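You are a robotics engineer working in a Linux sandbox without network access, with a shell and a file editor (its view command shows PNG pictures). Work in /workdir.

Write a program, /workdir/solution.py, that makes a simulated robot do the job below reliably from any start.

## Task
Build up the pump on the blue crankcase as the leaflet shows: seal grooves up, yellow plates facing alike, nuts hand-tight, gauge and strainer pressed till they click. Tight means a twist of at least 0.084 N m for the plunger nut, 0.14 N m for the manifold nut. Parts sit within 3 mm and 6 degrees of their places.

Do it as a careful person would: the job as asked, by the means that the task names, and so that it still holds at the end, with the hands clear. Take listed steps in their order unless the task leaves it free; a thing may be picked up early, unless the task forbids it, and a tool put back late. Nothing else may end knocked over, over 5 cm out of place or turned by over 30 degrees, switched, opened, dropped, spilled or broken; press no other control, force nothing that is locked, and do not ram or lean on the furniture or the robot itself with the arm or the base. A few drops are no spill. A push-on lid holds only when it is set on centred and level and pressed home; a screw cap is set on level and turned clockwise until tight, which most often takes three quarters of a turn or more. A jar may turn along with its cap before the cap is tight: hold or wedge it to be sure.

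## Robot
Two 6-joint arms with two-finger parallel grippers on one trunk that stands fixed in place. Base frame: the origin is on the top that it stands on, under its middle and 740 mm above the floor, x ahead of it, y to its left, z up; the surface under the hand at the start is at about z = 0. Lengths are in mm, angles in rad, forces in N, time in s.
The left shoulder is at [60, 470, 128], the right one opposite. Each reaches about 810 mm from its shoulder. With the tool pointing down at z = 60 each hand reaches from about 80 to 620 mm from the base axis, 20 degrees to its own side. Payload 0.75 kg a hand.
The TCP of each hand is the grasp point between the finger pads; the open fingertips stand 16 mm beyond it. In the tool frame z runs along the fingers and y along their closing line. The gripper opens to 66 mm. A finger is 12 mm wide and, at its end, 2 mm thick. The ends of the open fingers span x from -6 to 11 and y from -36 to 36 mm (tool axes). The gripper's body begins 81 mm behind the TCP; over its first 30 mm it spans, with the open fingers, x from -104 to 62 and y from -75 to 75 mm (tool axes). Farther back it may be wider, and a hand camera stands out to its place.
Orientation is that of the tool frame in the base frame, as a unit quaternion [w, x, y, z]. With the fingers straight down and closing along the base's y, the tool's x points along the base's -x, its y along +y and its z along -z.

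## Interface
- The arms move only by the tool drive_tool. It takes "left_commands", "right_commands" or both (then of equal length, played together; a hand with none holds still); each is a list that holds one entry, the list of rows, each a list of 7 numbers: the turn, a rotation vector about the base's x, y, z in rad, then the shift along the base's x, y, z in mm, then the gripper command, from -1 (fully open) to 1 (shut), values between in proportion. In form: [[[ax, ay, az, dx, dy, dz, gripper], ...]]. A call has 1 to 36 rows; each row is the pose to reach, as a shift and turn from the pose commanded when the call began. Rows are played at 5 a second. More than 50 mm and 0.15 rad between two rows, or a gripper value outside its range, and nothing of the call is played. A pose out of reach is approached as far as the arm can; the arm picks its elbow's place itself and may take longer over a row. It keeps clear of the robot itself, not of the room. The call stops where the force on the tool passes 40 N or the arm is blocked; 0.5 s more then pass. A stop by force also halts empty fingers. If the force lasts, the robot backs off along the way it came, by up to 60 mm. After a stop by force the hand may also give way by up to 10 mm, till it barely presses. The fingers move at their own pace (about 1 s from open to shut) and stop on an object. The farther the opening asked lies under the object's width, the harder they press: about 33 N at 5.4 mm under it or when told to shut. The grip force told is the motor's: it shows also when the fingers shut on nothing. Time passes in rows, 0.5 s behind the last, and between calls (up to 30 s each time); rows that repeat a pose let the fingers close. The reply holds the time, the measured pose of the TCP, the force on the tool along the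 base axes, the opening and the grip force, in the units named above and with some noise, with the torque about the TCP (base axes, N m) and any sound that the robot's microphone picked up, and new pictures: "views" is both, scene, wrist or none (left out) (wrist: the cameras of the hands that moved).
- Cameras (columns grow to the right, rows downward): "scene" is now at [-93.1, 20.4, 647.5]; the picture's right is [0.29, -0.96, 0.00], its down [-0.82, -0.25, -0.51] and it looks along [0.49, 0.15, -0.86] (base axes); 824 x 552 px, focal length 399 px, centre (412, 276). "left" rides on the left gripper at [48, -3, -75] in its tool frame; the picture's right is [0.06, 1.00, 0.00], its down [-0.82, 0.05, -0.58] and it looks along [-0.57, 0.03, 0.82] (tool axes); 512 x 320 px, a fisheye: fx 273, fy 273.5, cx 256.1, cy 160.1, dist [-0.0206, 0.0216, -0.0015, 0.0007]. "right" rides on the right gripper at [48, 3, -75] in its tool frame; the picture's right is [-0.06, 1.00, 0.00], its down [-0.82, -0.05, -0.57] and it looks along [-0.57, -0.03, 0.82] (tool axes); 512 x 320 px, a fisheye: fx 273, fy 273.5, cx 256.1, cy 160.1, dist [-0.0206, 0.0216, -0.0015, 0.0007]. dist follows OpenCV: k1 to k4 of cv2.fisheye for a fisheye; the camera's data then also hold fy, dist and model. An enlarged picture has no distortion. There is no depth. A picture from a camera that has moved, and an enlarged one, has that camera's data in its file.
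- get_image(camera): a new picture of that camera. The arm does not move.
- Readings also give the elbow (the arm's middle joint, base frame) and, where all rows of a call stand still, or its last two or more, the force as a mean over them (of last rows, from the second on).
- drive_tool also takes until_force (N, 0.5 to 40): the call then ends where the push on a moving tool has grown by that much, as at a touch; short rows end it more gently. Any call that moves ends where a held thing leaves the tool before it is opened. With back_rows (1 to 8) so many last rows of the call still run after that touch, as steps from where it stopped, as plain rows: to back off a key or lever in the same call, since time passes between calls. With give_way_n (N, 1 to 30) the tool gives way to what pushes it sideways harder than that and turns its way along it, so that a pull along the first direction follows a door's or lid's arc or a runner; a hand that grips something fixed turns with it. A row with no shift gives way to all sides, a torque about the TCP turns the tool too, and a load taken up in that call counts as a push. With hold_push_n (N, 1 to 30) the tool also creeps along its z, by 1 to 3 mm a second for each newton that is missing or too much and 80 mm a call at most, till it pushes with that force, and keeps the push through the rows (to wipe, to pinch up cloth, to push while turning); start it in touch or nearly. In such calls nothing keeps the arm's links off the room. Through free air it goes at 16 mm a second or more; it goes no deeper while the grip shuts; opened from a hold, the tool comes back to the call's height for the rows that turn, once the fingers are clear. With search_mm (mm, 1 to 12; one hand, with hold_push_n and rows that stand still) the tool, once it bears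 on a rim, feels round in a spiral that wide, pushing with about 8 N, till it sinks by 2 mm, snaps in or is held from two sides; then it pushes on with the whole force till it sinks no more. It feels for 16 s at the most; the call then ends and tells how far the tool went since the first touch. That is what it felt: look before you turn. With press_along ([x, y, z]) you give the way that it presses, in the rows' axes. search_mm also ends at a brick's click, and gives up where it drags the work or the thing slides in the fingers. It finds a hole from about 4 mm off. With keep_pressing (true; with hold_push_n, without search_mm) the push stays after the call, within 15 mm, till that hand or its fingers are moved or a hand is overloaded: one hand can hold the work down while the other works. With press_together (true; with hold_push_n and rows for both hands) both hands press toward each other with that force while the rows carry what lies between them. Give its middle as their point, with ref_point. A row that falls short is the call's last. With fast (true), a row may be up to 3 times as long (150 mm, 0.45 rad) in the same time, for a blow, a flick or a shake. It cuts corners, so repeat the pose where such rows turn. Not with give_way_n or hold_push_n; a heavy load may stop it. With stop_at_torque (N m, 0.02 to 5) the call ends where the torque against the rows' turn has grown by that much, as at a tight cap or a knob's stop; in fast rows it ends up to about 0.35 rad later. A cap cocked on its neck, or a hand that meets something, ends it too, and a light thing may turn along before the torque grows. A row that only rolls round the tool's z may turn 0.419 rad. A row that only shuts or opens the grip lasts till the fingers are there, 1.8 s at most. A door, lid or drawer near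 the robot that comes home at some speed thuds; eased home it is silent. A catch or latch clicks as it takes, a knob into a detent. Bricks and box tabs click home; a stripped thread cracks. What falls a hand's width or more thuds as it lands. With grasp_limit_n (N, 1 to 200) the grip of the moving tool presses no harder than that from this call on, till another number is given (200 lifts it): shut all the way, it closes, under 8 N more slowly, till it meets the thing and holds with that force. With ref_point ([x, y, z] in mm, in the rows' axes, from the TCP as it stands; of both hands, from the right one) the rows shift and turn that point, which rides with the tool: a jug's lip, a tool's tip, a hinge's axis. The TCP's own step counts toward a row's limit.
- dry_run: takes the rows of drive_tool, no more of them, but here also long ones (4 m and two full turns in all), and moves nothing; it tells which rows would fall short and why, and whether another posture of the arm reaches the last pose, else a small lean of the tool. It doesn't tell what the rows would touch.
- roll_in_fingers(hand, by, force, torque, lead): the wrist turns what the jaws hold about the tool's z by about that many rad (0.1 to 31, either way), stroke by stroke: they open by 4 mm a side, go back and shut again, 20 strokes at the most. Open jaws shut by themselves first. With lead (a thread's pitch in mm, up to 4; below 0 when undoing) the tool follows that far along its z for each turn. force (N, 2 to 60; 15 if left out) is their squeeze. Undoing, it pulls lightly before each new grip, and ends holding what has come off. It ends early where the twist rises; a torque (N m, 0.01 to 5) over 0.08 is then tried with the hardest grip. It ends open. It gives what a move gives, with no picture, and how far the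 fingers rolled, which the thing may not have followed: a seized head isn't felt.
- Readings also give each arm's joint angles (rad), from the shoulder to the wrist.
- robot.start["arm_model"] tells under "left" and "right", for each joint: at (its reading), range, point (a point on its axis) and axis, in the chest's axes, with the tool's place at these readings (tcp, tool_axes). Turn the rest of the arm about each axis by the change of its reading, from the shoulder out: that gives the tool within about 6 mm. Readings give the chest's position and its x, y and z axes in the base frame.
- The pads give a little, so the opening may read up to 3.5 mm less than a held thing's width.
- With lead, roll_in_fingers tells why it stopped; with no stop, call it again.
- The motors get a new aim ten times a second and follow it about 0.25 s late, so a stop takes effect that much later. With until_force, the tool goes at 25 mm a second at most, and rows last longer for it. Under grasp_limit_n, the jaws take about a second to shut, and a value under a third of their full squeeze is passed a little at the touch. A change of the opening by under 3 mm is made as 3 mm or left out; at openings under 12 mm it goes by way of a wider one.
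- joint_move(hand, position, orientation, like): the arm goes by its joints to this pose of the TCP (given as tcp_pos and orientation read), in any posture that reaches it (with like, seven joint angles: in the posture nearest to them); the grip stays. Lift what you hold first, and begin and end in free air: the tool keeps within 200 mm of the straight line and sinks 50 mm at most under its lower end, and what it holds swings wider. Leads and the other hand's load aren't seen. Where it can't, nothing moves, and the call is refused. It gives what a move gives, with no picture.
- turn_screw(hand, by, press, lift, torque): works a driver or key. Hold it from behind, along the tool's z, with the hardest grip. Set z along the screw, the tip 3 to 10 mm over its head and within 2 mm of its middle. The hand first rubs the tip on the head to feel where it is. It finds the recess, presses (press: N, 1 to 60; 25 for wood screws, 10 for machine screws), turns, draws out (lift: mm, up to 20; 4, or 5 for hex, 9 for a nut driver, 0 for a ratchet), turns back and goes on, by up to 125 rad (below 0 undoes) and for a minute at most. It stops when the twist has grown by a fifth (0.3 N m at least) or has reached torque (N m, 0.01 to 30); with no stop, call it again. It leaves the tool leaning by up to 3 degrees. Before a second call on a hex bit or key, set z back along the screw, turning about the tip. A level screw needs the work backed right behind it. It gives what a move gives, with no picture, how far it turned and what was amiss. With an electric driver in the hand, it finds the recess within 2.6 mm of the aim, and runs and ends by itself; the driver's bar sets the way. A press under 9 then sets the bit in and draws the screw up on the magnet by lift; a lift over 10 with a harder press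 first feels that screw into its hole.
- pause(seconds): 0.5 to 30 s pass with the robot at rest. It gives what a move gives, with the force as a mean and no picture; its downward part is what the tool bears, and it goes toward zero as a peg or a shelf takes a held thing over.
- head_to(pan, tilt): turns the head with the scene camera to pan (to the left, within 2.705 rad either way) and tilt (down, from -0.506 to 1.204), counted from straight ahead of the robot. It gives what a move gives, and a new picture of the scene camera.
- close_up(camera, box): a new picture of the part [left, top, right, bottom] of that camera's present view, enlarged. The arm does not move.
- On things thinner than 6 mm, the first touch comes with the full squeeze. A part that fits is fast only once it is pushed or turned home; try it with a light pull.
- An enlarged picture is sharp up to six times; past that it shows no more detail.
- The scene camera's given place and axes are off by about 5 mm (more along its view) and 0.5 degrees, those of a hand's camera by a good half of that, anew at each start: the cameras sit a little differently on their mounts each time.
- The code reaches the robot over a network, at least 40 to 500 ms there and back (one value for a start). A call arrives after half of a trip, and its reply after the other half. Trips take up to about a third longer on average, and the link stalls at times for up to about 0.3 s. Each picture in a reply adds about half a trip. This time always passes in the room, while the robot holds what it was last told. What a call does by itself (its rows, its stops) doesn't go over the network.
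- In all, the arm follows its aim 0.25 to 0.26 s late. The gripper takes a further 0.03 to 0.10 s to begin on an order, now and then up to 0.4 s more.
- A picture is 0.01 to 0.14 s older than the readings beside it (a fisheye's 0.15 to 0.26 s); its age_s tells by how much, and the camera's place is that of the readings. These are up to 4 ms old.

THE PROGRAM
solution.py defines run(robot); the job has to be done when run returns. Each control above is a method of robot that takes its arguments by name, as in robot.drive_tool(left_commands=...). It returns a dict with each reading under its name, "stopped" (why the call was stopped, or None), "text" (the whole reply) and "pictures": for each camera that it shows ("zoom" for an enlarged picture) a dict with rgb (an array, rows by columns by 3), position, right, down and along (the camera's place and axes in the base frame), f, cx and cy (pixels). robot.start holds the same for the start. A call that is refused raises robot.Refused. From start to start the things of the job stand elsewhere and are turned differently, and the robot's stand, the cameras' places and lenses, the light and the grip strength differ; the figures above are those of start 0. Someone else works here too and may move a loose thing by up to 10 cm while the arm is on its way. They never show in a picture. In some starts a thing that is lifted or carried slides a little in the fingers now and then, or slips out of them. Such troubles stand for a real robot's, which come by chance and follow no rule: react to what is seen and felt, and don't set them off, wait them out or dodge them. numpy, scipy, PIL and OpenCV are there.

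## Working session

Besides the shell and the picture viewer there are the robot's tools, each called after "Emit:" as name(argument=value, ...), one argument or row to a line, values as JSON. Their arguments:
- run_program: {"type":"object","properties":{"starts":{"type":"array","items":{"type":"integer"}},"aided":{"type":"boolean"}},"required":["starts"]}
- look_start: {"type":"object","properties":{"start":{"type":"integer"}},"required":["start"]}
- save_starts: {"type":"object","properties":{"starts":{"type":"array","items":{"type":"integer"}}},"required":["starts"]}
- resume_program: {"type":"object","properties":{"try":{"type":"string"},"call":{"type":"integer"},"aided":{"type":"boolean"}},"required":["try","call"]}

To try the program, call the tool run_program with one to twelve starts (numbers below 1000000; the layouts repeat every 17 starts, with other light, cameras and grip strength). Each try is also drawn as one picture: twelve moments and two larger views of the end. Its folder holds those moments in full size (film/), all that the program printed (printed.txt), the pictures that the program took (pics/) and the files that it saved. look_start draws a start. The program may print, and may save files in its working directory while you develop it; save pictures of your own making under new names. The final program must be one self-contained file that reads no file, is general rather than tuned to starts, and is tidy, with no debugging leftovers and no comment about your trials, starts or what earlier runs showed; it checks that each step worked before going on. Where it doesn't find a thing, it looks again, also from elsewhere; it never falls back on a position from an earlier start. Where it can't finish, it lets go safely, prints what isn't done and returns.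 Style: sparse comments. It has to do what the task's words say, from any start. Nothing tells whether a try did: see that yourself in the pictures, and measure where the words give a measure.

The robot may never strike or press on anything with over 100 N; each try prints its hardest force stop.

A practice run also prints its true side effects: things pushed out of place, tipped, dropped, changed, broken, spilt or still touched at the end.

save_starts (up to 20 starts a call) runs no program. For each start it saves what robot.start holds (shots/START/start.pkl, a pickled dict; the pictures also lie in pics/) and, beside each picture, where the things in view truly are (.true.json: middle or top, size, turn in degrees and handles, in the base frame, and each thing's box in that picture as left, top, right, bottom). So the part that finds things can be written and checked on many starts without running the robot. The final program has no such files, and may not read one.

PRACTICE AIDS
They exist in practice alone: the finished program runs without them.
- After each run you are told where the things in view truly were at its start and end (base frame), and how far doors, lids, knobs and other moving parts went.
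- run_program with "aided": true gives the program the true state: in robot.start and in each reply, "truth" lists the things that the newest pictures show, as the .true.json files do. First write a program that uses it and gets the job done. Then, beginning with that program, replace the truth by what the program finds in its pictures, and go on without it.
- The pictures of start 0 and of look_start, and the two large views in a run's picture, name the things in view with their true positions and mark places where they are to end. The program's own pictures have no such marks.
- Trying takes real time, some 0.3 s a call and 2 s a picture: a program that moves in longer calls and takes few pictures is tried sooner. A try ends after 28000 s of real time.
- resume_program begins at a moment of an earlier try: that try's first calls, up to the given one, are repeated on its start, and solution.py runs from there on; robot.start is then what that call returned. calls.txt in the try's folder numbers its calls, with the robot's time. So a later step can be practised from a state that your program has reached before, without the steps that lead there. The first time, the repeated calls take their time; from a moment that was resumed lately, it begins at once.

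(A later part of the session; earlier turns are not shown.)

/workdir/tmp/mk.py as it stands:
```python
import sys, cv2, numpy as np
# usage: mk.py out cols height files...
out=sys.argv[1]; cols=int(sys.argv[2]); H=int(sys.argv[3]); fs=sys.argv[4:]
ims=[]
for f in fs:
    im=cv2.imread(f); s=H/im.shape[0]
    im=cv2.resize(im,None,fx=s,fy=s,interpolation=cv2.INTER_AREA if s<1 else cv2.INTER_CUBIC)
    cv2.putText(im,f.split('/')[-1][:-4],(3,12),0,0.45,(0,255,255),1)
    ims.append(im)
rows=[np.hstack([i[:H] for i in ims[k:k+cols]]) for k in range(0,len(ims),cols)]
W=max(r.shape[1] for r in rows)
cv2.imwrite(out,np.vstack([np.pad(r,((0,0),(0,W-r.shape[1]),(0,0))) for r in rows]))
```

View /workdir/tmp/o.png

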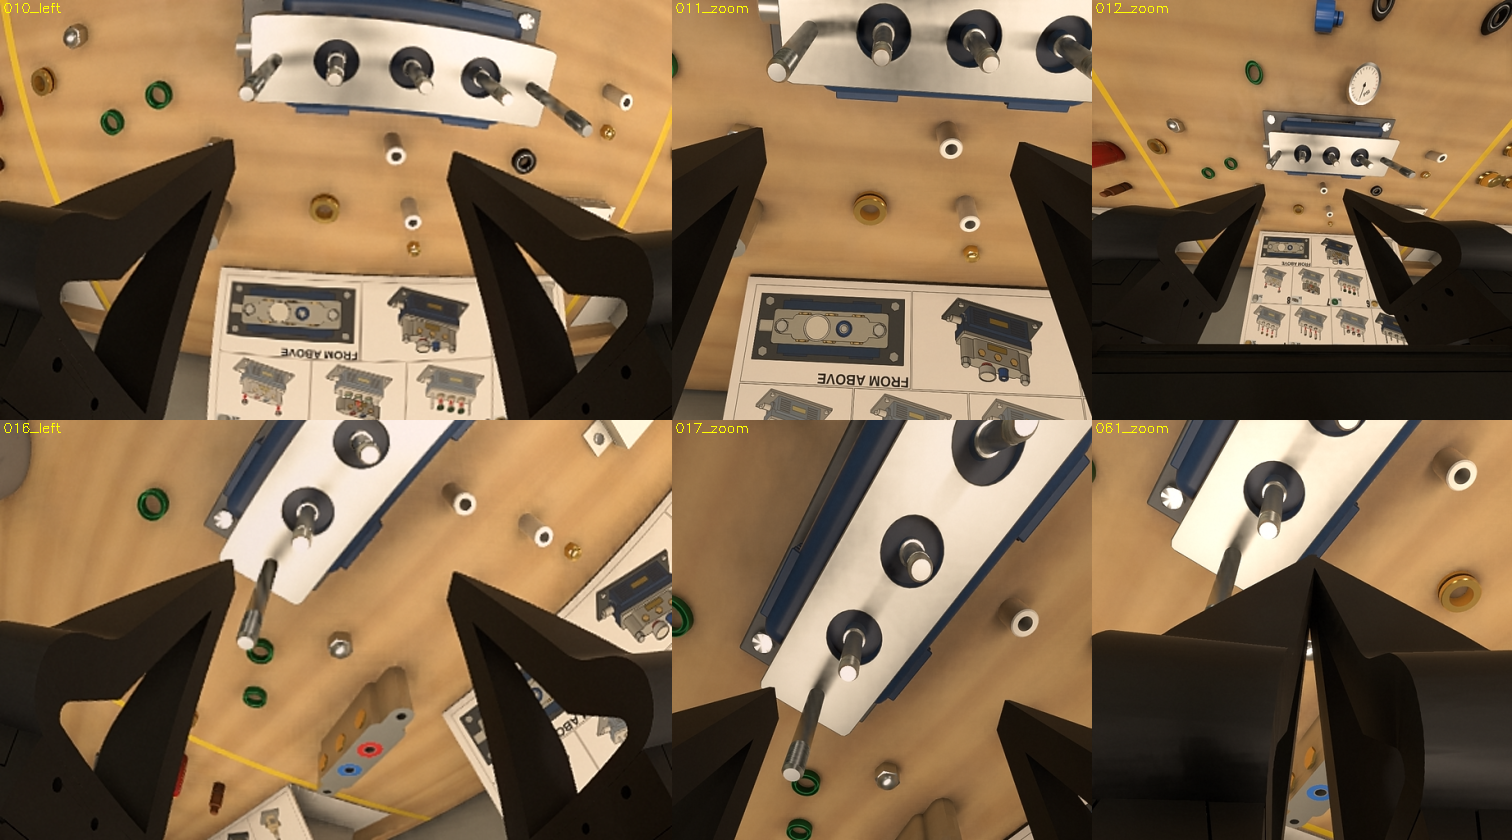

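```bash
mkdir -p /workdir/dev; cd /workdir; cat > dev/lib0.py <<'EOF'
import numpy as np, time, pickle
from scipy.spatial.transform import Rotation as Rot
np.set_printoptions(precision=2, suppress=True, linewidth=200)
def R_of(q): return Rot.from_quat([q[1],q[2],q[3],q[0]]).as_matrix()
def rz(a): c,s=np.cos(a),np.sin(a); return np.array([[c,-s,0],[s,c,0],[0,0,1.]])
def ry(a): c,s=np.cos(a),np.sin(a); return np.array([[c,0,s],[0,1.,0],[-s,0,c]])
def rx(a): c,s=np.cos(a),np.sin(a); return np.array([[1.,0,0],[0,c,-s],[0,s,c]])
def down(yaw): return rz(yaw)@np.diag([-1.,1,-1])
def rv(R): return Rot.from_matrix(R).as_rotvec()
def rm(w): return Rot.from_rotvec(w).as_matrix()
L1,A1,L2,L3=305.85,0.19596,300.0,199.8
def fk(h,q):
    s=-1 if h=='left' else 1
    R1=rz(s*q[0]); p=np.array([60,-470*s,128.])+R1@ry(q[1]+A1)[:,2]*L1
    R3=R1@ry(q[1]+q[2]); p=p+R3[:,2]*L2
    R=R3@rz(s*q[3])@ry(q[4])@rz(s*q[5])
    return p+R[:,2]*L3,R
def ik(h,p,R):
    s=-1 if h=='left' else 1
    w=p-R[:,2]*L3-np.array([60,-470*s,128.]); r=np.hypot(w[0],w[1]); D=np.linalg.norm(w)
    c=(D*D-L1*L1-L2*L2)/(2*L1*L2)
    if abs(c)>1: return None
    e=np.arccos(c); a=np.arctan2(r,w[2])-np.arctan2(L2*np.sin(e),L1+L2*c)
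    q1=s*np.arctan2(w[1],w[0]); q2=a-A1; q3=e+A1
    M=(rz(s*q1)@ry(q2+q3)).T@R
    return np.array([q1,q2,q3,s*np.arctan2(M[1,2],M[0,2]),np.arccos(np.clip(M[2,2],-1,1)),s*np.arctan2(M[2,1],-M[2,0])])
class Bot:
    def __init__(s,robot):
        s.robot=robot; s.r=robot.start; s.cmd={h:s.pose(h) for h in ('left','right')}; s.g={'left':-1,'right':-1}; s.log=[]
    def pose(s,h): return np.array(s.r[h+'_tcp_pos']), R_of(s.r[h+'_orientation'])
    def q(s,h): return np.delete(np.array(s.r[h+'_joint angles']),2)
    def rows(s,h,poses,g=None,views='none',**kw):
        p0,R0=s.cmd[h]
        if g is not None: s.g[h]=g
        rows=[[*rv(R@R0.T),*(p-p0),s.g[h]] for p,R in poses]
        s.r=s.robot.drive_tool(**{h+'_commands':[np.array(rows).tolist()]},views=views,**kw)
        s.cmd[h]=poses[-1]
        if s.r['stopped']: print('STOP',s.r['stopped'])
        return s.r
    def move(s,h,p,R,g=None,step=30,**kw):
        p0,R0=s.cmd[h]; d=np.array(p)-p0; w=rv(R@R0.T)
        n=int(max(1,np.ceil(np.linalg.norm(d)/step),np.ceil(np.linalg.norm(w)/0.12)))
        return s.rows(h,[(p0+d*k/n,rm(w*k/n)@R0) for k in range(1,n+1)],g,**kw)
    def rec(s,h,**kw):
        s.log.append(dict(h=h,cmd=s.cmd[h],pose=s.pose(h),q=s.q(h),F=s.r[h+'_wrist_force'],T=s.r[h+'_wrist_torque'],t=s.r['time'],w=s.r[h+'_gripper_width'],**kw))
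    def save(s): pickle.dump(s.log,open('log.pkl','wb'))
EOF
cat > dev/e1.py <<'EOF'
def run(robot):
    b=Bot(robot)
    for h,P in (('left',[290,120,200]),('right',[250,-150,100])):
        b.move(h,[P[0],P[1],300],down(0)); b.move(h,P,down(0))
        q0=ik(h,np.array(P,float),down(0))
        for k in list(range(0,10))+list(range(10,-10,-1))+list(range(-10,11))+list(range(10,-1,-1)):
            b.rows(h,[fk(h,q0+k*0.003)]); b.rec(h,k=k,q0=q0)
        for i in range(3):
            b.r=robot.pause(seconds=5); b.rec(h,k=0,q0=q0)
        b.move(h,[300,470 if h=='left' else -470,300],down(0))
    b.save()
EOF
cat dev/lib0.py dev/e1.py > solution.py
```

```text
(no output)
```

Emit:
run_program(
  starts=[0,1,11],
)

```text
start 0: the program ran to its end; ended at 143 s after 136 calls; force stops 0; side effects: none; picture: runs/004_start0/film.png
truly, at the start (base frame, mm): oil seal middle [114.0, 195.0, 4.0], turned 106.0 degrees; ceramic plunger middle [358.0, 158.0, 15.0], turned -38.0 degrees; seal housing middle [74.0, 136.0, 6.0], turned 48.0 degrees; water seal middle [320.0, -45.0, 5.0], turned -178.0 degrees; oil seal middle [118.0, 340.0, 4.0], turned 164.0 degrees; ceramic plunger middle [278.0, 363.0, 15.0], turned -100.0 degrees; seal housing middle [430.0, 104.0, 6.0], turned -146.0 degrees; water seal middle [182.0, 28.0, 5.0], turned -80.0 degrees; oil seal middle [363.0, 287.0, 4.0], turned -81.0 degrees; ceramic plunger middle [422.0, 183.0, 15.0], turned 82.0 degrees; seal housing middle [294.0, -183.0, 6.0], turned 66.0 degrees; water seal middle [344.0, -103.0, 5.0], turned -30.0 degrees; pump manifold middle [453.0, -75.0, 26.0], turned 100.0 degrees; plunger nut middle [475.0, 198.0, 6.0], turned 56.0 degrees; plunger nut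 middle [484.0, 466.0, 6.0], turned 72.0 degrees; plunger nut middle [317.0, 377.0, 6.0], turned -56.0 degrees
truly, at the end (base frame, mm): oil seal middle [114.0, 195.0, 4.0], turned 106.0 degrees; ceramic plunger middle [358.0, 158.0, 15.0], turned -38.0 degrees; seal housing middle [74.0, 136.0, 6.0], turned 48.0 degrees; water seal middle [320.0, -45.0, 5.0], turned -178.0 degrees; oil seal middle [118.0, 340.0, 4.0], turned 164.0 degrees; ceramic plunger middle [278.0, 363.0, 15.0], turned -100.0 degrees; seal housing middle [430.0, 104.0, 6.0], turned -146.0 degrees; water seal middle [182.0, 28.0, 5.0], turned -80.0 degrees; oil seal middle [363.0, 287.0, 4.0], turned -81.0 degrees; ceramic plunger middle [422.0, 183.0, 15.0], turned 82.0 degrees; seal housing middle [294.0, -183.0, 6.0], turned 66.0 degrees; water seal middle [344.0, -103.0, 5.0], turned -30.0 degrees; pump manifold middle [453.0, -75.0, 26.0], turned 100.0 degrees; plunger nut middle [475.0, 198.0, 6.0], turned 56.0 degrees; plunger nut middle [484.0, 466.0, 6.0], turned 72.0 degrees; plunger nut middle [317.0, 377.0, 6.0], turned -56.0 degrees

start 1: the program ran to its end; ended at 153 s after 136 calls; force stops 0; side effects: none; picture: runs/004_start1/film.png
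truly, at the start (base frame, mm): oil seal middle [374.0, 410.0, 4.0], turned -12.0 degrees; ceramic plunger middle [204.0, -42.0, 15.0], turned -174.0 degrees; seal housing middle [173.0, -210.0, 6.0], turned -137.0 degrees; water seal middle [154.0, -74.0, 5.0], turned 175.0 degrees; oil seal middle [407.0, 74.0, 4.0], turned -79.0 degrees; ceramic plunger middle [357.0, 183.0, 15.0], turned -65.0 degrees; seal housing middle [328.0, -107.0, 6.0], turned 48.0 degrees; water seal middle [326.0, -171.0, 5.0], turned -33.0 degrees; oil seal middle [174.0, 299.0, 4.0], turned -171.0 degrees; ceramic plunger middle [148.0, 42.0, 15.0], turned -174.0 degrees; seal housing middle [233.0, -222.0, 6.0], turned 49.0 degrees; water seal middle [391.0, -140.0, 5.0], turned 160.0 degrees; pump manifold middle [456.0, -106.0, 26.0], turned -91.0 degrees; plunger nut middle [408.0, -11.0, 6.0], turned 164.0 degrees; plunger nut middle [189.0, 55.0, 6.0], turned 78.0 degrees; plunger nut middle [133.0, 204.0, 6.0], turned -84.0 degrees
truly, at the end (base frame, mm): oil seal middle [374.0, 410.0, 4.0], turned -12.0 degrees; ceramic plunger middle [204.0, -42.0, 15.0], turned -174.0 degrees; seal housing middle [173.0, -210.0, 6.0], turned -137.0 degrees; water seal middle [154.0, -74.0, 5.0], turned 175.0 degrees; oil seal middle [407.0, 74.0, 4.0], turned -79.0 degrees; ceramic plunger middle [357.0, 183.0, 15.0], turned -65.0 degrees; seal housing middle [328.0, -107.0, 6.0], turned 48.0 degrees; water seal middle [326.0, -171.0, 5.0], turned -33.0 degrees; oil seal middle [174.0, 299.0, 4.0], turned -171.0 degrees; ceramic plunger middle [148.0, 42.0, 15.0], turned -174.0 degrees; seal housing middle [233.0, -222.0, 6.0], turned 49.0 degrees; water seal middle [391.0, -140.0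, 5.0], turned 160.0 degrees; pump manifold middle [456.0, -106.0, 26.0], turned -91.0 degrees; plunger nut middle [408.0, -11.0, 6.0], turned 164.0 degrees; plunger nut middle [189.0, 55.0, 6.0], turned 78.0 degrees; plunger nut middle [133.0, 204.0, 6.0], turned -84.0 degrees

start 11: the program ran to its end; ended at 153 s after 136 calls; force stops 0; side effects: none; picture: runs/004_start11/film.png
truly, at the start (base frame, mm): oil seal middle [166.0, 364.0, 4.0], turned 22.0 degrees; ceramic plunger middle [301.0, 286.0, 15.0], turned 15.0 degrees; seal housing middle [240.0, 293.0, 6.0], turned 134.0 degrees; water seal middle [383.0, 25.0, 5.0], turned 97.0 degrees; oil seal middle [156.0, 207.0, 4.0], turned -36.0 degrees; ceramic plunger middle [303.0, 403.0, 15.0], turned 144.0 degrees; seal housing middle [183.0, 19.0, 6.0], turned -136.0 degrees; water seal middle [226.0, -263.0, 5.0], turned 13.0 degrees; oil seal middle [347.0, 165.0, 4.0], turned -68.0 degrees; ceramic plunger middle [420.0, 121.0, 15.0], turned 32.0 degrees; seal housing middle [438.0, -42.0, 6.0], turned -98.0 degrees; water seal middle [73.0, -150.0, 5.0], turned 152.0 degrees; pump manifold middle [274.0, -86.0, 26.0], turned -72.0 degrees; plunger nut middle [415.0, 227.0, 6.0], turned -173.0 degrees; plunger nut middle [394.0, 175.0, 6.0], turned 116.0 degrees; plunger nut middle [95.0, 294.0, 6.0], turned -109.0 degrees
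truly, at the end (base frame, mm): oil seal middle [166.0, 364.0, 4.0], turned 22.0 degrees; ceramic plunger middle [301.0, 286.0, 15.0], turned 15.0 degrees; seal housing middle [240.0, 293.0, 6.0], turned 134.0 degrees; water seal middle [383.0, 25.0, 5.0], turned 97.0 degrees; oil seal middle [156.0, 207.0, 4.0], turned -36.0 degrees; ceramic plunger middle [303.0, 403.0, 15.0], turned 144.0 degrees; seal housing middle [183.0, 19.0, 6.0], turned -136.0 degrees; water seal middle [226.0, -263.0, 5.0], turned 13.0 degrees; oil seal middle [347.0, 165.0, 4.0], turned -68.0 degrees; ceramic plunger middle [420.0, 121.0, 15.0], turned 32.0 degrees; seal housing middle [438.0, -42.0, 6.0], turned -98.0 degrees; water seal middle [73.0, -150.0, 5.0], turned 152.0 degrees; pump manifold middle [274.0, -86.0, 26.0], turned -72.0 degrees; plunger nut middle [415.0, 227.0, 6.0], turned -173.0 degrees; plunger nut middle [394.0, 175.0, 6.0], turned 116.0 degrees; plunger nut middle [95.0, 294.0, 6.0], turned -109.0 degrees
```

```bash
cd /workdir; ls runs; cat > tmp/a1.py <<'EOF'
import sys; sys.path.insert(0,'dev')
from lib0 import *
np.set_printoptions(precision=1, suppress=True, linewidth=200)
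L=pickle.load(open(sys.argv[1]+'/log.pkl','rb'))
for i,l in enumerate(L):
    h=l['h']; qp=ik(h,*l['pose']); qc=ik(h,*l['cmd'])
    if i%2==0 and h=='left' or i%4==0: print(h[0],l['k'],(qp-l['q0'])*1000,(qc-qp)*1000,'|',(l['q']-qp)*1000,l['F'])
EOF
python3 tmp/a1.py runs/004_start0
```

```text
002_start0
003_start0
004_start0
004_start1
004_start11
l 0 [  5.1  22.7 -11.  -14.8   7.4   1.7] [ -5.1 -22.7  11.   14.8  -7.4  -1.7] | [ 0.5  0.7 -0.4 -1.2  1.  -0.1] [6.8, -9.8, 3.2]
l 2 [ 8.3 22.8  0.3 -7.9  7.5  6.6] [ -2.3 -16.8   5.7  13.9  -1.5  -0.6] | [-0.7  0.7  0.3  0.9 -0.1 -3. ] [6.3, -6.3, 3.0]
l 4 [12.8 20.8 12.8 -3.  11.9 10.9] [-0.8 -8.8 -0.8 15.   0.1  1.1] | [-0.2  0.6 -1.3  1.   2.5 -0.3] [2.7, -3.2, 0.1]
l 6 [18.4 21.  21.4  2.1 18.  18.3] [-0.4 -3.  -3.4 15.9 -0.  -0.3] | [ 1.2  0.4  0.2 -2.1  1.4 -0.8] [4.9, -4.4, 3.2]
l 8 [24.5 20.5 24.8 11.6 23.2 26. ] [-0.5  3.5 -0.8 12.4  0.8 -2. ] | [ 0.1  0.9 -1.2  0.4  1.3  0.6] [3.1, -2.5, 3.5]
l 10 [35.  23.4 32.1 11.2 26.2 36.5] [-5.   6.6 -2.1 18.8  3.8 -6.5] | [0.6 0.  0.5 0.8 2.2 0.1] [1.4, -0.3, 2.9]
l 8 [35.5 24.5 34.7 13.1 23.6 38.9] [-11.5  -0.5 -10.7  10.9   0.4 -14.9] | [ 0.1  1.  -0.1  0.9  0.8 -2.3] [-0.8, -0.2, 0.5]
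l 6 [31.  26.1 31.7  6.8 19.2 30.7] [-13.   -8.1 -13.7  11.2  -1.2 -12.7] | [ 0.5 -0.7  0.9  0.2  0.2 -1.1] [-2.6, 4.2, -4.6]
l 4 [24.7 25.6 25.6 -1.8 16.1 22.8] [-12.7 -13.6 -13.6  13.8  -4.1 -10.8] | [-0.1 -0.1 -0.   1.8  1.3 -1.2] [-2.1, 0.8, -3.8]
l 2 [19.2 25.1 19.6 -7.   7.6 17.6] [-13.2 -19.1 -13.6  13.   -1.6 -11.6] | [ 0.3  0.3  1.   2.   0.8 -2. ] [-0.7, -1.9, -3.6]
l 0 [10.6 20.2 11.1 -8.3  3.8  9. ] [-10.6 -20.2 -11.1   8.3  -3.8  -9. ] | [-0.  -0.8  2.5  1.3 -2.4 -1.4] [0.2, -4.0, -3.1]
l -2 [  5.2  14.    5.5 -16.5  -1.7  -2.1] [-11.2 -20.  -11.5  10.5  -4.3  -3.9] | [ 0.4  0.4 -0.9  0.5  2.1  0.6] [-1.4, -1.9, -5.4]
l -4 [ -2.2   9.9  -7.7 -20.   -1.   -5.5] [ -9.8 -21.9  -4.3   8.  -11.   -6.5] | [ 0.8  1.5 -1.7 -1.   1.4 -0.9] [-1.0, -1.9, -5.4]
l -6 [ -5.3   1.9  -9.6 -33.8 -10.2 -10.2] [-12.7 -19.9  -8.4  15.8  -7.8  -7.8] | [-0.1  0.5  0.1  0.8 -0.4 -0.2] [0.2, -0.3, -4.2]
l -8 [-12.1  -3.5 -10.7 -34.1 -21.  -16.8] [-11.9 -20.5 -13.3  10.1  -3.   -7.2] | [-0.3  0.9 -0.8  1.1 -1.5 -0.6] [0.6, -4.4, -1.9]
l -10 [-14.8  -6.5 -26.3 -42.2 -22.6 -19.7] [-15.2 -23.5  -3.7  12.2  -7.4 -10.3] | [-0.6 -0.1 -0.1  2.2 -0.  -0.8] [-0.8, -1.4, -4.8]
l -8 [-15.2  -8.6 -22.5 -36.7 -25.3 -16.1] [ -8.8 -15.4  -1.5  12.7   1.3  -7.9] | [-0.2  0.   1.1 -0.3 -1.3 -3.3] [3.3, -7.4, 1.1]
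l -6 [-15.3  -9.3 -14.  -34.  -19.1 -18.2] [-2.7 -8.7 -4.  16.   1.1  0.2] | [-0.1 -0.2 -0.4  1.  -0.4 -1.2] [6.4, -7.2, 3.5]
l -4 [ -9.6  -9.7 -11.2 -30.4  -9.1  -8.8] [-2.4 -2.3 -0.8 18.4 -2.9 -3.2] | [-0.8  0.2 -0.3  0.4  0.5 -1.6] [-0.2, 1.6, -0.5]
l -2 [ -5.6 -10.3  -9.3 -21.1  -6.4  -3. ] [-0.4  4.3  3.3 15.1  0.4 -3. ] | [ 0.1  0.7 -0.1  2.1 -0.2 -2.4] [2.4, -0.2, 2.4]
l 0 [  0.3  -1.3  -1.5 -14.4   2.9   2.8] [-0.3  1.3  1.5 14.4 -2.9 -2.8] | [ 0.3 -0.3  1.1  2.4 -1.5 -1.2] [-0.3, 1.9, 0.3]
l 2 [  7.3   4.9   8.6 -11.9   5.   11.7] [-1.3  1.1 -2.6 17.9  1.  -5.7] | [ 0.3 -0.5  3.   1.9 -1.5 -1.1] [2.7, -2.2, 3.3]
l 4 [11.1  9.9 15.6 -3.7 10.1 15.3] [ 0.9  2.1 -3.6 15.7  1.9 -3.3] | [-0.5 -0.5 -1.   0.7  0.3 -0.7] [0.9, 0.6, 3.1]
l 6 [17.2 15.1 22.8  2.9 13.7 17.1] [ 0.8  2.9 -4.8 15.1  4.3  0.9] | [ 0.4 -0.7  0.8  0.1 -1.3  0.5] [2.6, -0.9, 3.3]
l 8 [25.7 20.9 27.2  9.  20.9 27.3] [-1.7  3.1 -3.2 15.   3.1 -3.3] | [ 0.9 -1.5  1.3  1.  -1.5  1.3] [2.0, 0.0, 3.6]
l 10 [29.9 25.1 35.1 16.8 27.4 35.1] [ 0.1  4.9 -5.1 13.2  2.6 -5.1] | [-0.3  0.3  0.5  0.2 -1.  -1.5] [-0.2, 1.6, 1.0]
l 9 [30.1 27.3 35.6 16.4 29.2 35.3] [-3.1 -0.3 -8.6 10.6 -2.2 -8.3] | [-0.5 -0.8 -0.1 -0.4 -0.8 -1.7] [-0.6, 1.7, 0.3]
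l 7 [30.6 26.5 36.6  8.9 22.1 34.2] [ -9.6  -5.5 -15.6  12.1  -1.1 -13.2] | [-1.1 -0.  -1.1  0.1  0.3 -0.6] [0.7, -0.1, -1.0]
l 5 [29.3 26.2 33.8  5.  15.9 31. ] [-14.3 -11.2 -18.8  10.   -0.9 -16. ] | [ 0.3  0.2 -1.2 -2.   1.5  0.6] [-1.2, -1.1, -3.3]
l 3 [24.1 26.7 21.9 -2.7  8.6 24.3] [-15.1 -17.7 -12.9  11.7   0.4 -15.3] | [ 0.4 -1.2  1.6 -0.3 -1.2  0.3] [1.3, -4.4, -2.7]
l 1 [ 18.6  24.3  12.3 -11.   10.8  19.1] [-15.6 -21.3  -9.3  14.   -7.8 -16.1] | [-1.   1.1 -0.8  1.   1.6 -1.5] [0.4, -2.7, -4.3]
l 0 [ 13.1  18.3   3.3 -12.2   8.6  13.6] [-13.1 -18.3  -3.3  12.2  -8.6 -13.6] | [-0.6  0.1  1.3  2.2 -1.2 -1. ] [0.3, -2.7, -2.3]
l 0 [ 11.3  15.1   1.1 -11.7   9.6  11.8] [-11.3 -15.1  -1.1  11.7  -9.6 -11.8] | [-0.8 -0.7  1.5 -0.3 -1.1  0.8] [1.8, -3.0, -1.8]
r 3 [10.8  7.5  4.3 -2.8 16.7 13.9] [-1.8  1.5  4.7 11.8 -7.7 -4.9] | [-0.8  0.4 -0.8  0.8  0.3 -1.9] [-0.6, -1.0, 3.4]
r 7 [24.9 19.  16.8  2.8 25.2 27.8] [-3.9  2.   4.2 18.2 -4.2 -6.8] | [-0.9  0.9  0.7  0.2 -0.2  0.3] [0.7, 0.4, 2.8]
r 9 [32.  25.8 32.2 14.7 33.9 34. ] [-5.   1.2 -5.2 12.3 -6.9 -7. ] | [-1.  -0.9  1.3  1.3 -1.9 -1. ] [0.2, -0.8, 2.2]
r 5 [30.4 23.4 30.   2.7 16.5 31.3] [-15.4  -8.4 -15.   12.3  -1.5 -16.3] | [-0.4  1.5 -1.5  0.3  3.4 -0.3] [-1.7, 0.6, -3.1]
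r 1 [19.8 14.6 17.1 -9.8  4.5 25.8] [-16.8 -11.6 -14.1  12.8  -1.5 -22.8] | [-0.8  1.3 -0.6  0.8  1.5 -2.7] [1.1, 3.8, -2.7]
r -3 [  3.5   5.5   2.8 -19.8  -5.1   3.4] [-12.5 -14.5 -11.8  10.8  -3.9 -12.4] | [-0.5  0.4 -0.3  0.8  1.1 -1.4] [-0.6, 1.7, -3.8]
r -7 [ -9.3  -4.9  -6.6 -30.9 -15.   -7. ] [-11.7 -16.1 -14.4   9.9  -6.  -14. ] | [ 0.3 -0.2  0.2 -0.1 -0.  -2. ] [-2.2, 0.5, -6.0]
r -9 [-15.3 -13.  -17.8 -43.8 -22.1 -12.2] [-11.7 -14.   -9.2  16.8  -4.9 -14.8] | [-0.6  0.9 -0.7 -0.2  2.1 -1.8] [0.8, 1.9, -3.8]
r -5 [-13.9 -12.7  -9.5 -30.6 -16.  -11.9] [-1.1 -2.3 -5.5 15.6  1.  -3.1] | [-0.1  0.6 -0.9  0.6  1.  -0.1] [1.6, 3.3, 1.0]
r -1 [  0.4 -10.5  -2.8 -20.5   2.    2.4] [-3.4  7.5 -0.2 17.5 -5.  -5.4] | [ 1.6  0.4 -0.7 -0.5  1.  -0.4] [0.8, -1.8, 2.4]
r 3 [ 9.3  4.8  8.4 -3.7 12.7 12.8] [-0.3  4.2  0.6 12.7 -3.7 -3.8] | [-0.3  1.1 -0.8  0.7  0.3 -2.8] [1.9, 2.1, 3.1]
r 7 [27.4 16.7 21.5  3.7 25.5 27.9] [-6.4  4.3 -0.5 17.3 -4.5 -6.9] | [ 0.6 -0.8  1.  -0.7 -0.5  0.1] [0.0, -1.4, 1.5]
r 10 [34.5 23.7 34.8 15.4 28.8 42.3] [ -4.5   6.3  -4.8  14.6   1.2 -12.3] | [-1.5 -0.8  0.7  0.6  0.2 -2.2] [0.9, -0.6, 2.7]
r 6 [33.1 25.6 29.8  4.4 24.5 33.3] [-15.1  -7.6 -11.8  13.6  -6.5 -15.3] | [-0.1  1.3 -0.3  0.6  0.5 -0.3] [-4.1, -4.8, -1.8]
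r 2 [19.7 20.5 23.4 -6.1 10.5 20.2] [-13.7 -14.5 -17.4  12.1  -4.5 -14.2] | [-0.7  1.4 -1.8  1.1  2.5 -3.2] [-0.3, 0.9, -5.8]
r 0 [ 13.3  12.3   9.5 -12.5   6.2  16.3] [-13.3 -12.3  -9.5  12.5  -6.2 -16.3] | [-1.3  0.6  0.   0.5 -0.2 -0.3] [-0.5, 2.7, -2.9]
```

```bash
cd /workdir; cat >> dev/lib0.py <<'EOF'
def cam_of(pic):
    R=np.array([pic['right'],pic['down'],pic['along']],float).T
    u,_,v=np.linalg.svd(R); return np.array(pic['position'],float),u@v
def proj(pic,P,pose=None):
    c,R=pose or cam_of(pic); X=(np.asarray(P,float)-c)@R
    if 'dist' in pic:
        r=np.hypot(X[...,0],X[...,1])+1e-9; t=np.arctan2(r,X[...,2]); k=pic['dist']
        td=t*(1+k[0]*t**2+k[1]*t**4+k[2]*t**6+k[3]*t**8)
        return np.stack([pic['f']*td*X[...,0]/r+pic['cx'],pic['fy']*td*X[...,1]/r+pic['cy']],-1)
    return pic['f']*X[...,:2]/X[...,2:]+[pic['cx'],pic['cy']]
def back(pic,uv,z):
    c,R=cam_of(pic); d=R@np.array([(uv[0]-pic['cx'])/pic['f'],(uv[1]-pic['cy'])/pic['f'],1]); return c+d*(z-c[2])/d[2]
def loadpic(f):
    import json,cv2
    p=json.load(open(f+'.json')); p['rgb']=cv2.imread(f+'.png')[:,:,::-1].copy(); return p
EOF
python3 - <<'EOF'
import sys; sys.path.insert(0,'dev')
from lib0 import *
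p=loadpic('runs/002_start0/pics/010_zoom')
for n,uv,zs in [('base',(106,338),[6]),('base',(644,483),[6]),('base',(702,280),[6]),('b1',(297,176),[60,70,80]),('b2',(401,203),[60,70,80]),('b3',(507,231),[60,70,80]),('s1',(212,158),[70]),('s2',(595,256),[70]),('st1',(194,49),[120,130,140]),('st2',(606,152),[120,130,140]),('rt',(399,143),[100,110]),('gauge',(246,414),[40,50])]:
    print(n,[back(p,uv,z) for z in zs])
p=loadpic('runs/002_start0/pics/012_zoom'); print(back(p,(345,312),10))
p=loadpic('runs/002_start0/pics/013_zoom'); print(back(p,(368,390),10))
p=loadpic('runs/002_start0/pics/000_scene'); print(back(p,(329,184),20))
EOF
```

```text
base [array([230.78, 273.24,   6.  ])]
base [array([231.07,  47.62,   6.  ])]
base [array([329.1 ,  47.65,   6.  ])]
b1 [array([294.34, 208.92,  60.  ]), array([287.75, 205.71,  70.  ]), array([281.15, 202.5 ,  80.  ])]
b2 [array([294.  , 165.78,  60.  ]), array([287.42, 163.31,  70.  ]), array([280.83, 160.83,  80.  ])]
b3 [array([293.45, 122.55,  60.  ]), array([286.87, 120.81,  70.  ]), array([280.3 , 119.07,  80.  ])]
s1 [array([286.19, 240.25,  70.  ])]
s2 [array([285.67,  85.93,  70.  ])]
st1 [array([297.98, 245.49, 120.  ]), array([290.57, 241.22, 130.  ]), array([283.16, 236.96, 140.  ])]
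st2 [array([296.87,  87.98, 120.  ]), array([289.48,  86.69, 130.  ]), array([282.09,  85.41, 140.  ])]
rt [array([293.21, 165.  , 100.  ]), array([286.15, 162.35, 110.  ])]
gauge [array([198.13, 196.53,  40.  ]), array([193.34, 193.63,  50.  ])]
[136.48 137.81  10.  ]
[ 258.56 -111.57   10.  ]
[424.63 361.99  20.  ]
```

```bash
cd /workdir; cat >> dev/lib0.py <<'EOF'
def tool(yaw,tilt=0,roll=0): return down(yaw)@ry(tilt)@rx(roll)
def hand_pic(b,h):
    p0=b.robot.start['pictures'][h]; c,Rc=cam_of(p0); t0=np.array(b.robot.start[h+'_tcp_pos']); R0=R_of(b.robot.start[h+'_orientation'])
    p,R=b.pose(h); return p0,(p+R@R0.T@(c-t0),R@R0.T@Rc)
def zoom(b,h,P,hw):
    p0,pose=hand_pic(b,h); u,v=proj(p0,P,pose); u=np.clip(u,hw,512-hw); v=np.clip(v,4,316)
    r=b.robot.close_up(camera=h,box=[int(u-hw),int(v-4),int(u+hw),int(v+4)]); b.r=r if h+'_tcp_pos' in r else b.r
    p=dict(r['pictures']['zoom']); b.rec(h,pic=p,P=P,truth=r.get('truth')); return p
def reach(h,p,R):
    q=ik(h,np.array(p,float),R); return q is not None and q[2]>0.35 and abs(q[5])<2.9 and q[4]<2.15 and abs(q[3])<2
EOF
cat > dev/e2.py <<'EOF'
def run(robot):
    b=Bot(robot); h='left'; rng=np.random.default_rng(0)
    C=np.array([280,160,100.])
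    def go(p,R):
        b.move(h,p,R); b.rows(h,[b.cmd[h]]*2)
    b.move(h,[280,200,300],down(0))
    n=0
    while n<36:
        R=tool(rng.uniform(-2.4,1.6),rng.uniform(-.5,.3) if n%2 else 0,rng.uniform(-.3,.3) if n%2 else 0)
        d=rng.uniform(85,150); p=C-(R@np.array([-.25,0,1]))*d+np.r_[rng.uniform(-25,25,2),0]
        if p[2]<190 or not reach(h,p,R): continue
        b.move(h,b.cmd[h][0]+[0,0,15],b.cmd[h][1]); go(p,R); zoom(b,h,C,170); n+=1
    for name,P,yaw in [('oil',[114,195,4],0.5),('strainer',[136,138,10],0.6),('gauge',[193,194,40],0),('housing',[74,136,6],-1.5),('water',[182,28,5],-1),('plunger',[278,363,15],-1.5),('pnut',[317,377,6],-1.5),('rack',[424,362,15],0),('oil',[118,340,4],-1.5)]:
        P=np.array(P,float)
        for tilt,d in ((0,70),(-.3,70)):
            R=tool(yaw,tilt); p=P-R@np.array([-.2,0,1])*d
            if not reach(h,p,R): print('no reach',name); continue
            b.move(h,[*b.cmd[h][0][:2],220],b.cmd[h][1]); b.move(h,[*p[:2],220],R); go(p,R); zoom(b,h,P,70 if name!='rack' else 150); b.log[-1]['name']=name
    b.move(h,[*b.cmd[h][0][:2],300],b.cmd[h][1]); b.move(h,[300,300,300],down(0))
    for g in (-1,-.5,0,.5,1):
        b.rows(h,[b.cmd[h]]*6,g=g); p,R=b.pose(h); zoom(b,h,p+R[:,2]*5,110); b.log[-1]['name']='fingers'
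    b.save()
EOF
cat dev/lib0.py dev/e2.py > solution.py
```

```text
(no output)
```

Emit:
run_program(
  starts=[0],
)

```text
start 0: the program ran to its end; ended at 267 s after 247 calls; force stops 0; side effects: none; picture: runs/005_start0/film.png
truly, at the start (base frame, mm): oil seal middle [114.0, 195.0, 4.0], turned 106.0 degrees; ceramic plunger middle [358.0, 158.0, 15.0], turned -38.0 degrees; seal housing middle [74.0, 136.0, 6.0], turned 48.0 degrees; water seal middle [320.0, -45.0, 5.0], turned -178.0 degrees; oil seal middle [118.0, 340.0, 4.0], turned 164.0 degrees; ceramic plunger middle [278.0, 363.0, 15.0], turned -100.0 degrees; seal housing middle [430.0, 104.0, 6.0], turned -146.0 degrees; water seal middle [182.0, 28.0, 5.0], turned -80.0 degrees; oil seal middle [363.0, 287.0, 4.0], turned -81.0 degrees; ceramic plunger middle [422.0, 183.0, 15.0], turned 82.0 degrees; seal housing middle [294.0, -183.0, 6.0], turned 66.0 degrees; water seal middle [344.0, -103.0, 5.0], turned -30.0 degrees; pump manifold middle [453.0, -75.0, 26.0], turned 100.0 degrees; plunger nut middle [475.0, 198.0, 6.0], turned 56.0 degrees; plunger nut middle [484.0, 466.0, 6.0], turned 72.0 degrees; plunger nut middle [317.0, 377.0, 6.0], turned -56.0 degrees
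truly, at the end (base frame, mm): oil seal middle [114.0, 195.0, 4.0], turned 106.0 degrees; ceramic plunger middle [358.0, 158.0, 15.0], turned -38.0 degrees; seal housing middle [77.0, 206.0, 6.0], turned 41.0 degrees; water seal middle [320.0, -45.0, 5.0], turned -178.0 degrees; oil seal middle [118.0, 340.0, 4.0], turned 164.0 degrees; ceramic plunger middle [278.0, 363.0, 15.0], turned -100.0 degrees; seal housing middle [430.0, 104.0, 6.0], turned -146.0 degrees; water seal middle [182.0, 28.0, 5.0], turned -80.0 degrees; oil seal middle [363.0, 287.0, 4.0], turned -81.0 degrees; ceramic plunger middle [422.0, 183.0, 15.0], turned 82.0 degrees; seal housing middle [294.0, -183.0, 6.0], turned 66.0 degrees; water seal middle [344.0, -103.0, 5.0], turned -30.0 degrees; pump manifold middle [453.0, -75.0, 26.0], turned 100.0 degrees; plunger nut middle [475.0, 198.0, 6.0], turned 56.0 degrees; plunger nut middle [484.0, 466.0, 6.0], turned 72.0 degrees; plunger nut middle [317.0, 377.0, 6.0], turned -56.0 degrees
```

```bash
cd /workdir; d=$(ls -d runs/* | tail -1); echo $d; cut -c1-300 $d/printed.txt; ls $d/pics/*zoom.png | wc -l; python3 tmp/mk.py tmp/o.png 5 330 $(ls $d/pics/*zoom.png | tail -n +37)
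```

```text
runs/005_start0
59
```

View /workdir/tmp/o.png

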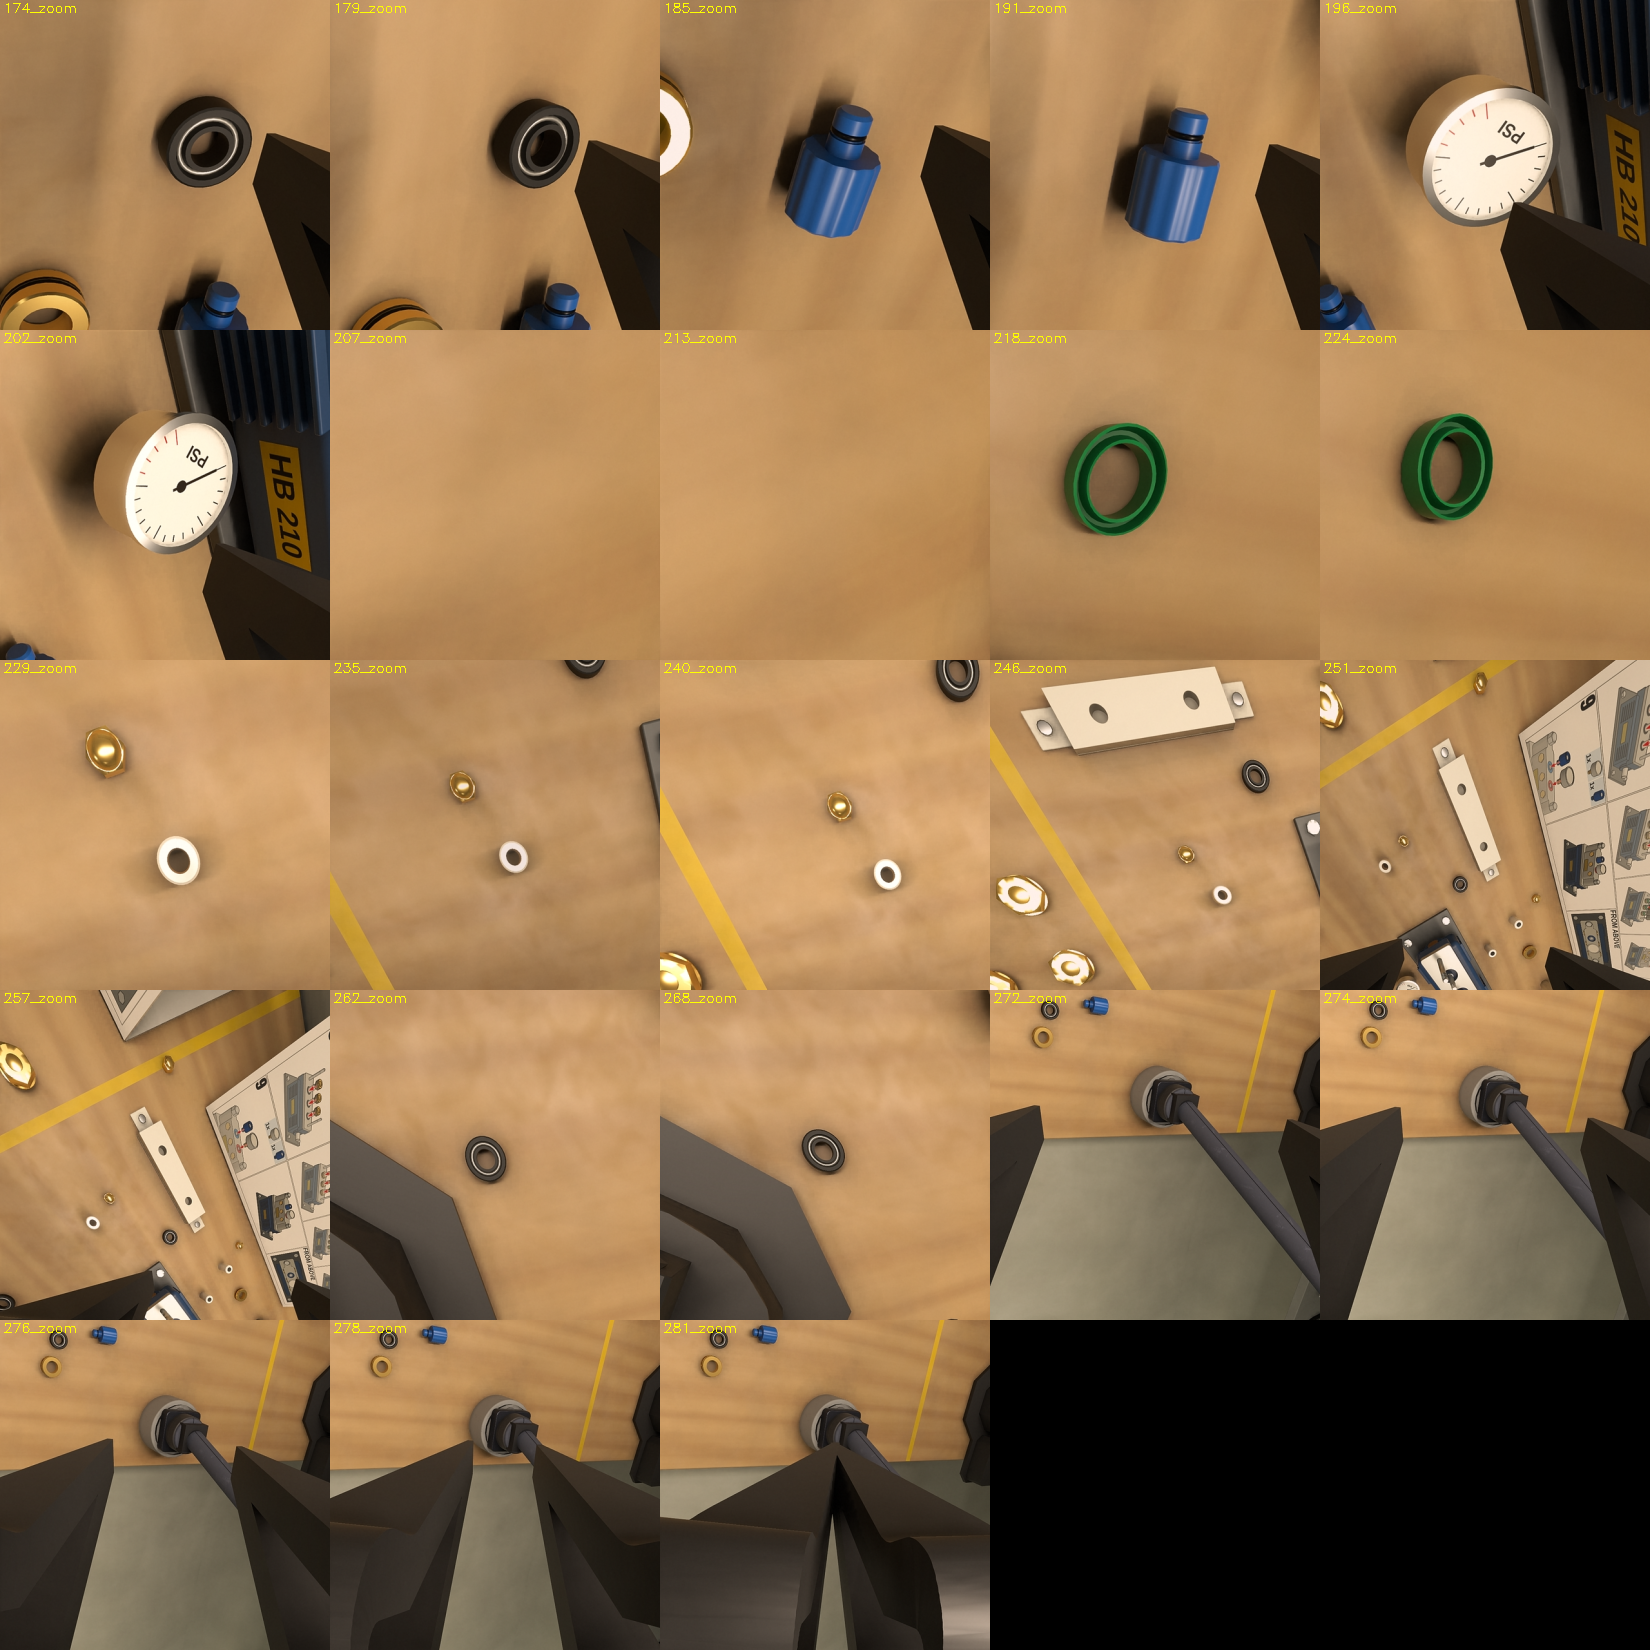

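```bash
cd /workdir; python3 - <<'EOF'
import sys; sys.path.insert(0,'dev')
from lib0 import *
L=pickle.load(open('runs/005_start0/log.pkl','rb'))
for i,l in enumerate(L):
    if i%6==0 or 43<i<55: print(i,l.get('name'),l['cmd'][0],l['pose'][0]-l['cmd'][0],np.degrees(rv(l['pose'][1]@l['cmd'][1].T)),l['q'],l['pic']['f'])
EOF
d=runs/005_start0; python3 tmp/mk.py tmp/o.png 3 512 $(ls $d/pics/*zoom.png | head -n 6)
```

```text
0 None [231.69 132.05 202.54] [0.11 1.35 1.26] [ 0.39 -0.66 -0.1 ] [ 1.1   0.07  1.57 -0.01  1.5   1.25] 348.9
6 None [258.41 154.9  205.92] [-3.11  2.   -3.32] [ 1.   -0.63 -0.81] [ 1.02  0.04  1.61 -0.02  1.5   0.9 ] 345.0
12 None [240.95 178.51 245.27] [-2.35 -2.71 -3.07] [ 1.4  -0.38 -0.71] [ 1.03 -0.04  1.57 -0.02  1.63  1.14] 338.1
18 None [272.9  192.73 200.1 ] [ 1.    0.27 -4.1 ] [0.72 0.06 0.54] [ 0.92 -0.02  1.7  -0.01  1.47  0.45] 331.7
24 None [296.91 203.9  238.48] [-2.01  3.7  -2.78] [-0.14  1.59  0.62] [ 0.83 -0.01  1.56  0.02  1.61 -1.39] 344.7
30 None [265.81 162.53 247.3 ] [  2.29 -36.83  -9.5 ] [   5.07   -8.53 -149.05] [ 1.04  0.06  1.47 -0.04  1.49 -1.29] 295.1
36 oil [101.71 188.29  74.  ] [-29.01  32.11  -3.8 ] [  11.5    -3.   -115.79] [ 1.65 -0.16  2.32 -0.18  1.05  0.22] 940.7
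42 housing [ 73.01 149.96  76.  ] [-28.91  30.54  -4.2 ] [  -7.83   -8.4  -115.48] [ 1.61 -0.17  2.33  0.03  0.82 -1.93] 831.1
44 water [174.44  39.78  75.  ] [-28.84  31.42  -5.6 ] [  -2.72  -10.69 -115.85] [ 1.37  0.18  1.89 -0.02  0.9  -1.65] 820.9
45 water [163.6   56.66  67.74] [-27.9   32.54  -4.64] [  15.91  -39.11 -107.95] [ 1.46  0.03  2.2  -0.35  0.5  -1.3 ] 839.5
46 plunger [277.01 376.96  85.  ] [-46.51 -20.56  97.8 ] [  -8.    -11.16 -110.38] [ 0.4  -0.57  2.26  0.19  1.38 -3.06] 804.8
47 plunger [275.59 396.98  77.74] [-48.19 -38.28 222.46] [   1.2   -31.83 -105.47] [ 0.3  -0.58  1.88  0.29  1.74 -3.06] 775.7
48 pnut [316.01 390.96  76.  ] [-88.51 -29.86 218.9 ] [ -10.51  -15.23 -109.5 ] [ 0.31 -0.58  1.9   0.27  1.73 -3.06] 737.1
49 pnut [314.59 410.98  68.74] [-87.09 -39.28 369.46] [  -5.84  -42.76 -102.01] [ 0.01 -0.42  1.32  0.6   2.13 -3.06] 633.7
50 rack [410. 362.  85.] [-92.8 -33.4 238.3] [  10.94  -10.38 -118.63] [ 0.55 -0.31  1.59 -0.07  1.66 -1.54] 357.8
51 rack [389.94 362.    77.74] [-93.74 -34.9  237.26] [  45.47  -10.61 -110.11] [ 0.77 -0.53  1.86 -0.31  1.4  -1.33] 347.1
52 oil [117.01 353.96  74.  ] [-53.01 -30.66 239.4 ] [  -7.83  -16.03 -106.19] [ 1.63 -0.81  1.94 -0.07  1.75 -1.75] 786.5
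53 oil [115.59 373.98  66.74] [-55.09 -29.88 237.46] [ -5.44 -46.49 -96.56] [ 2.17 -1.07  2.12 -0.37  1.65 -1.3 ] 676.1
54 fingers [300. 300. 300.] [-195.6   24.2  220. ] [  13.62  -40.52 -166.57] [ 1.45 -0.44  0.89 -0.16  2.2  -1.68] 596.9
```

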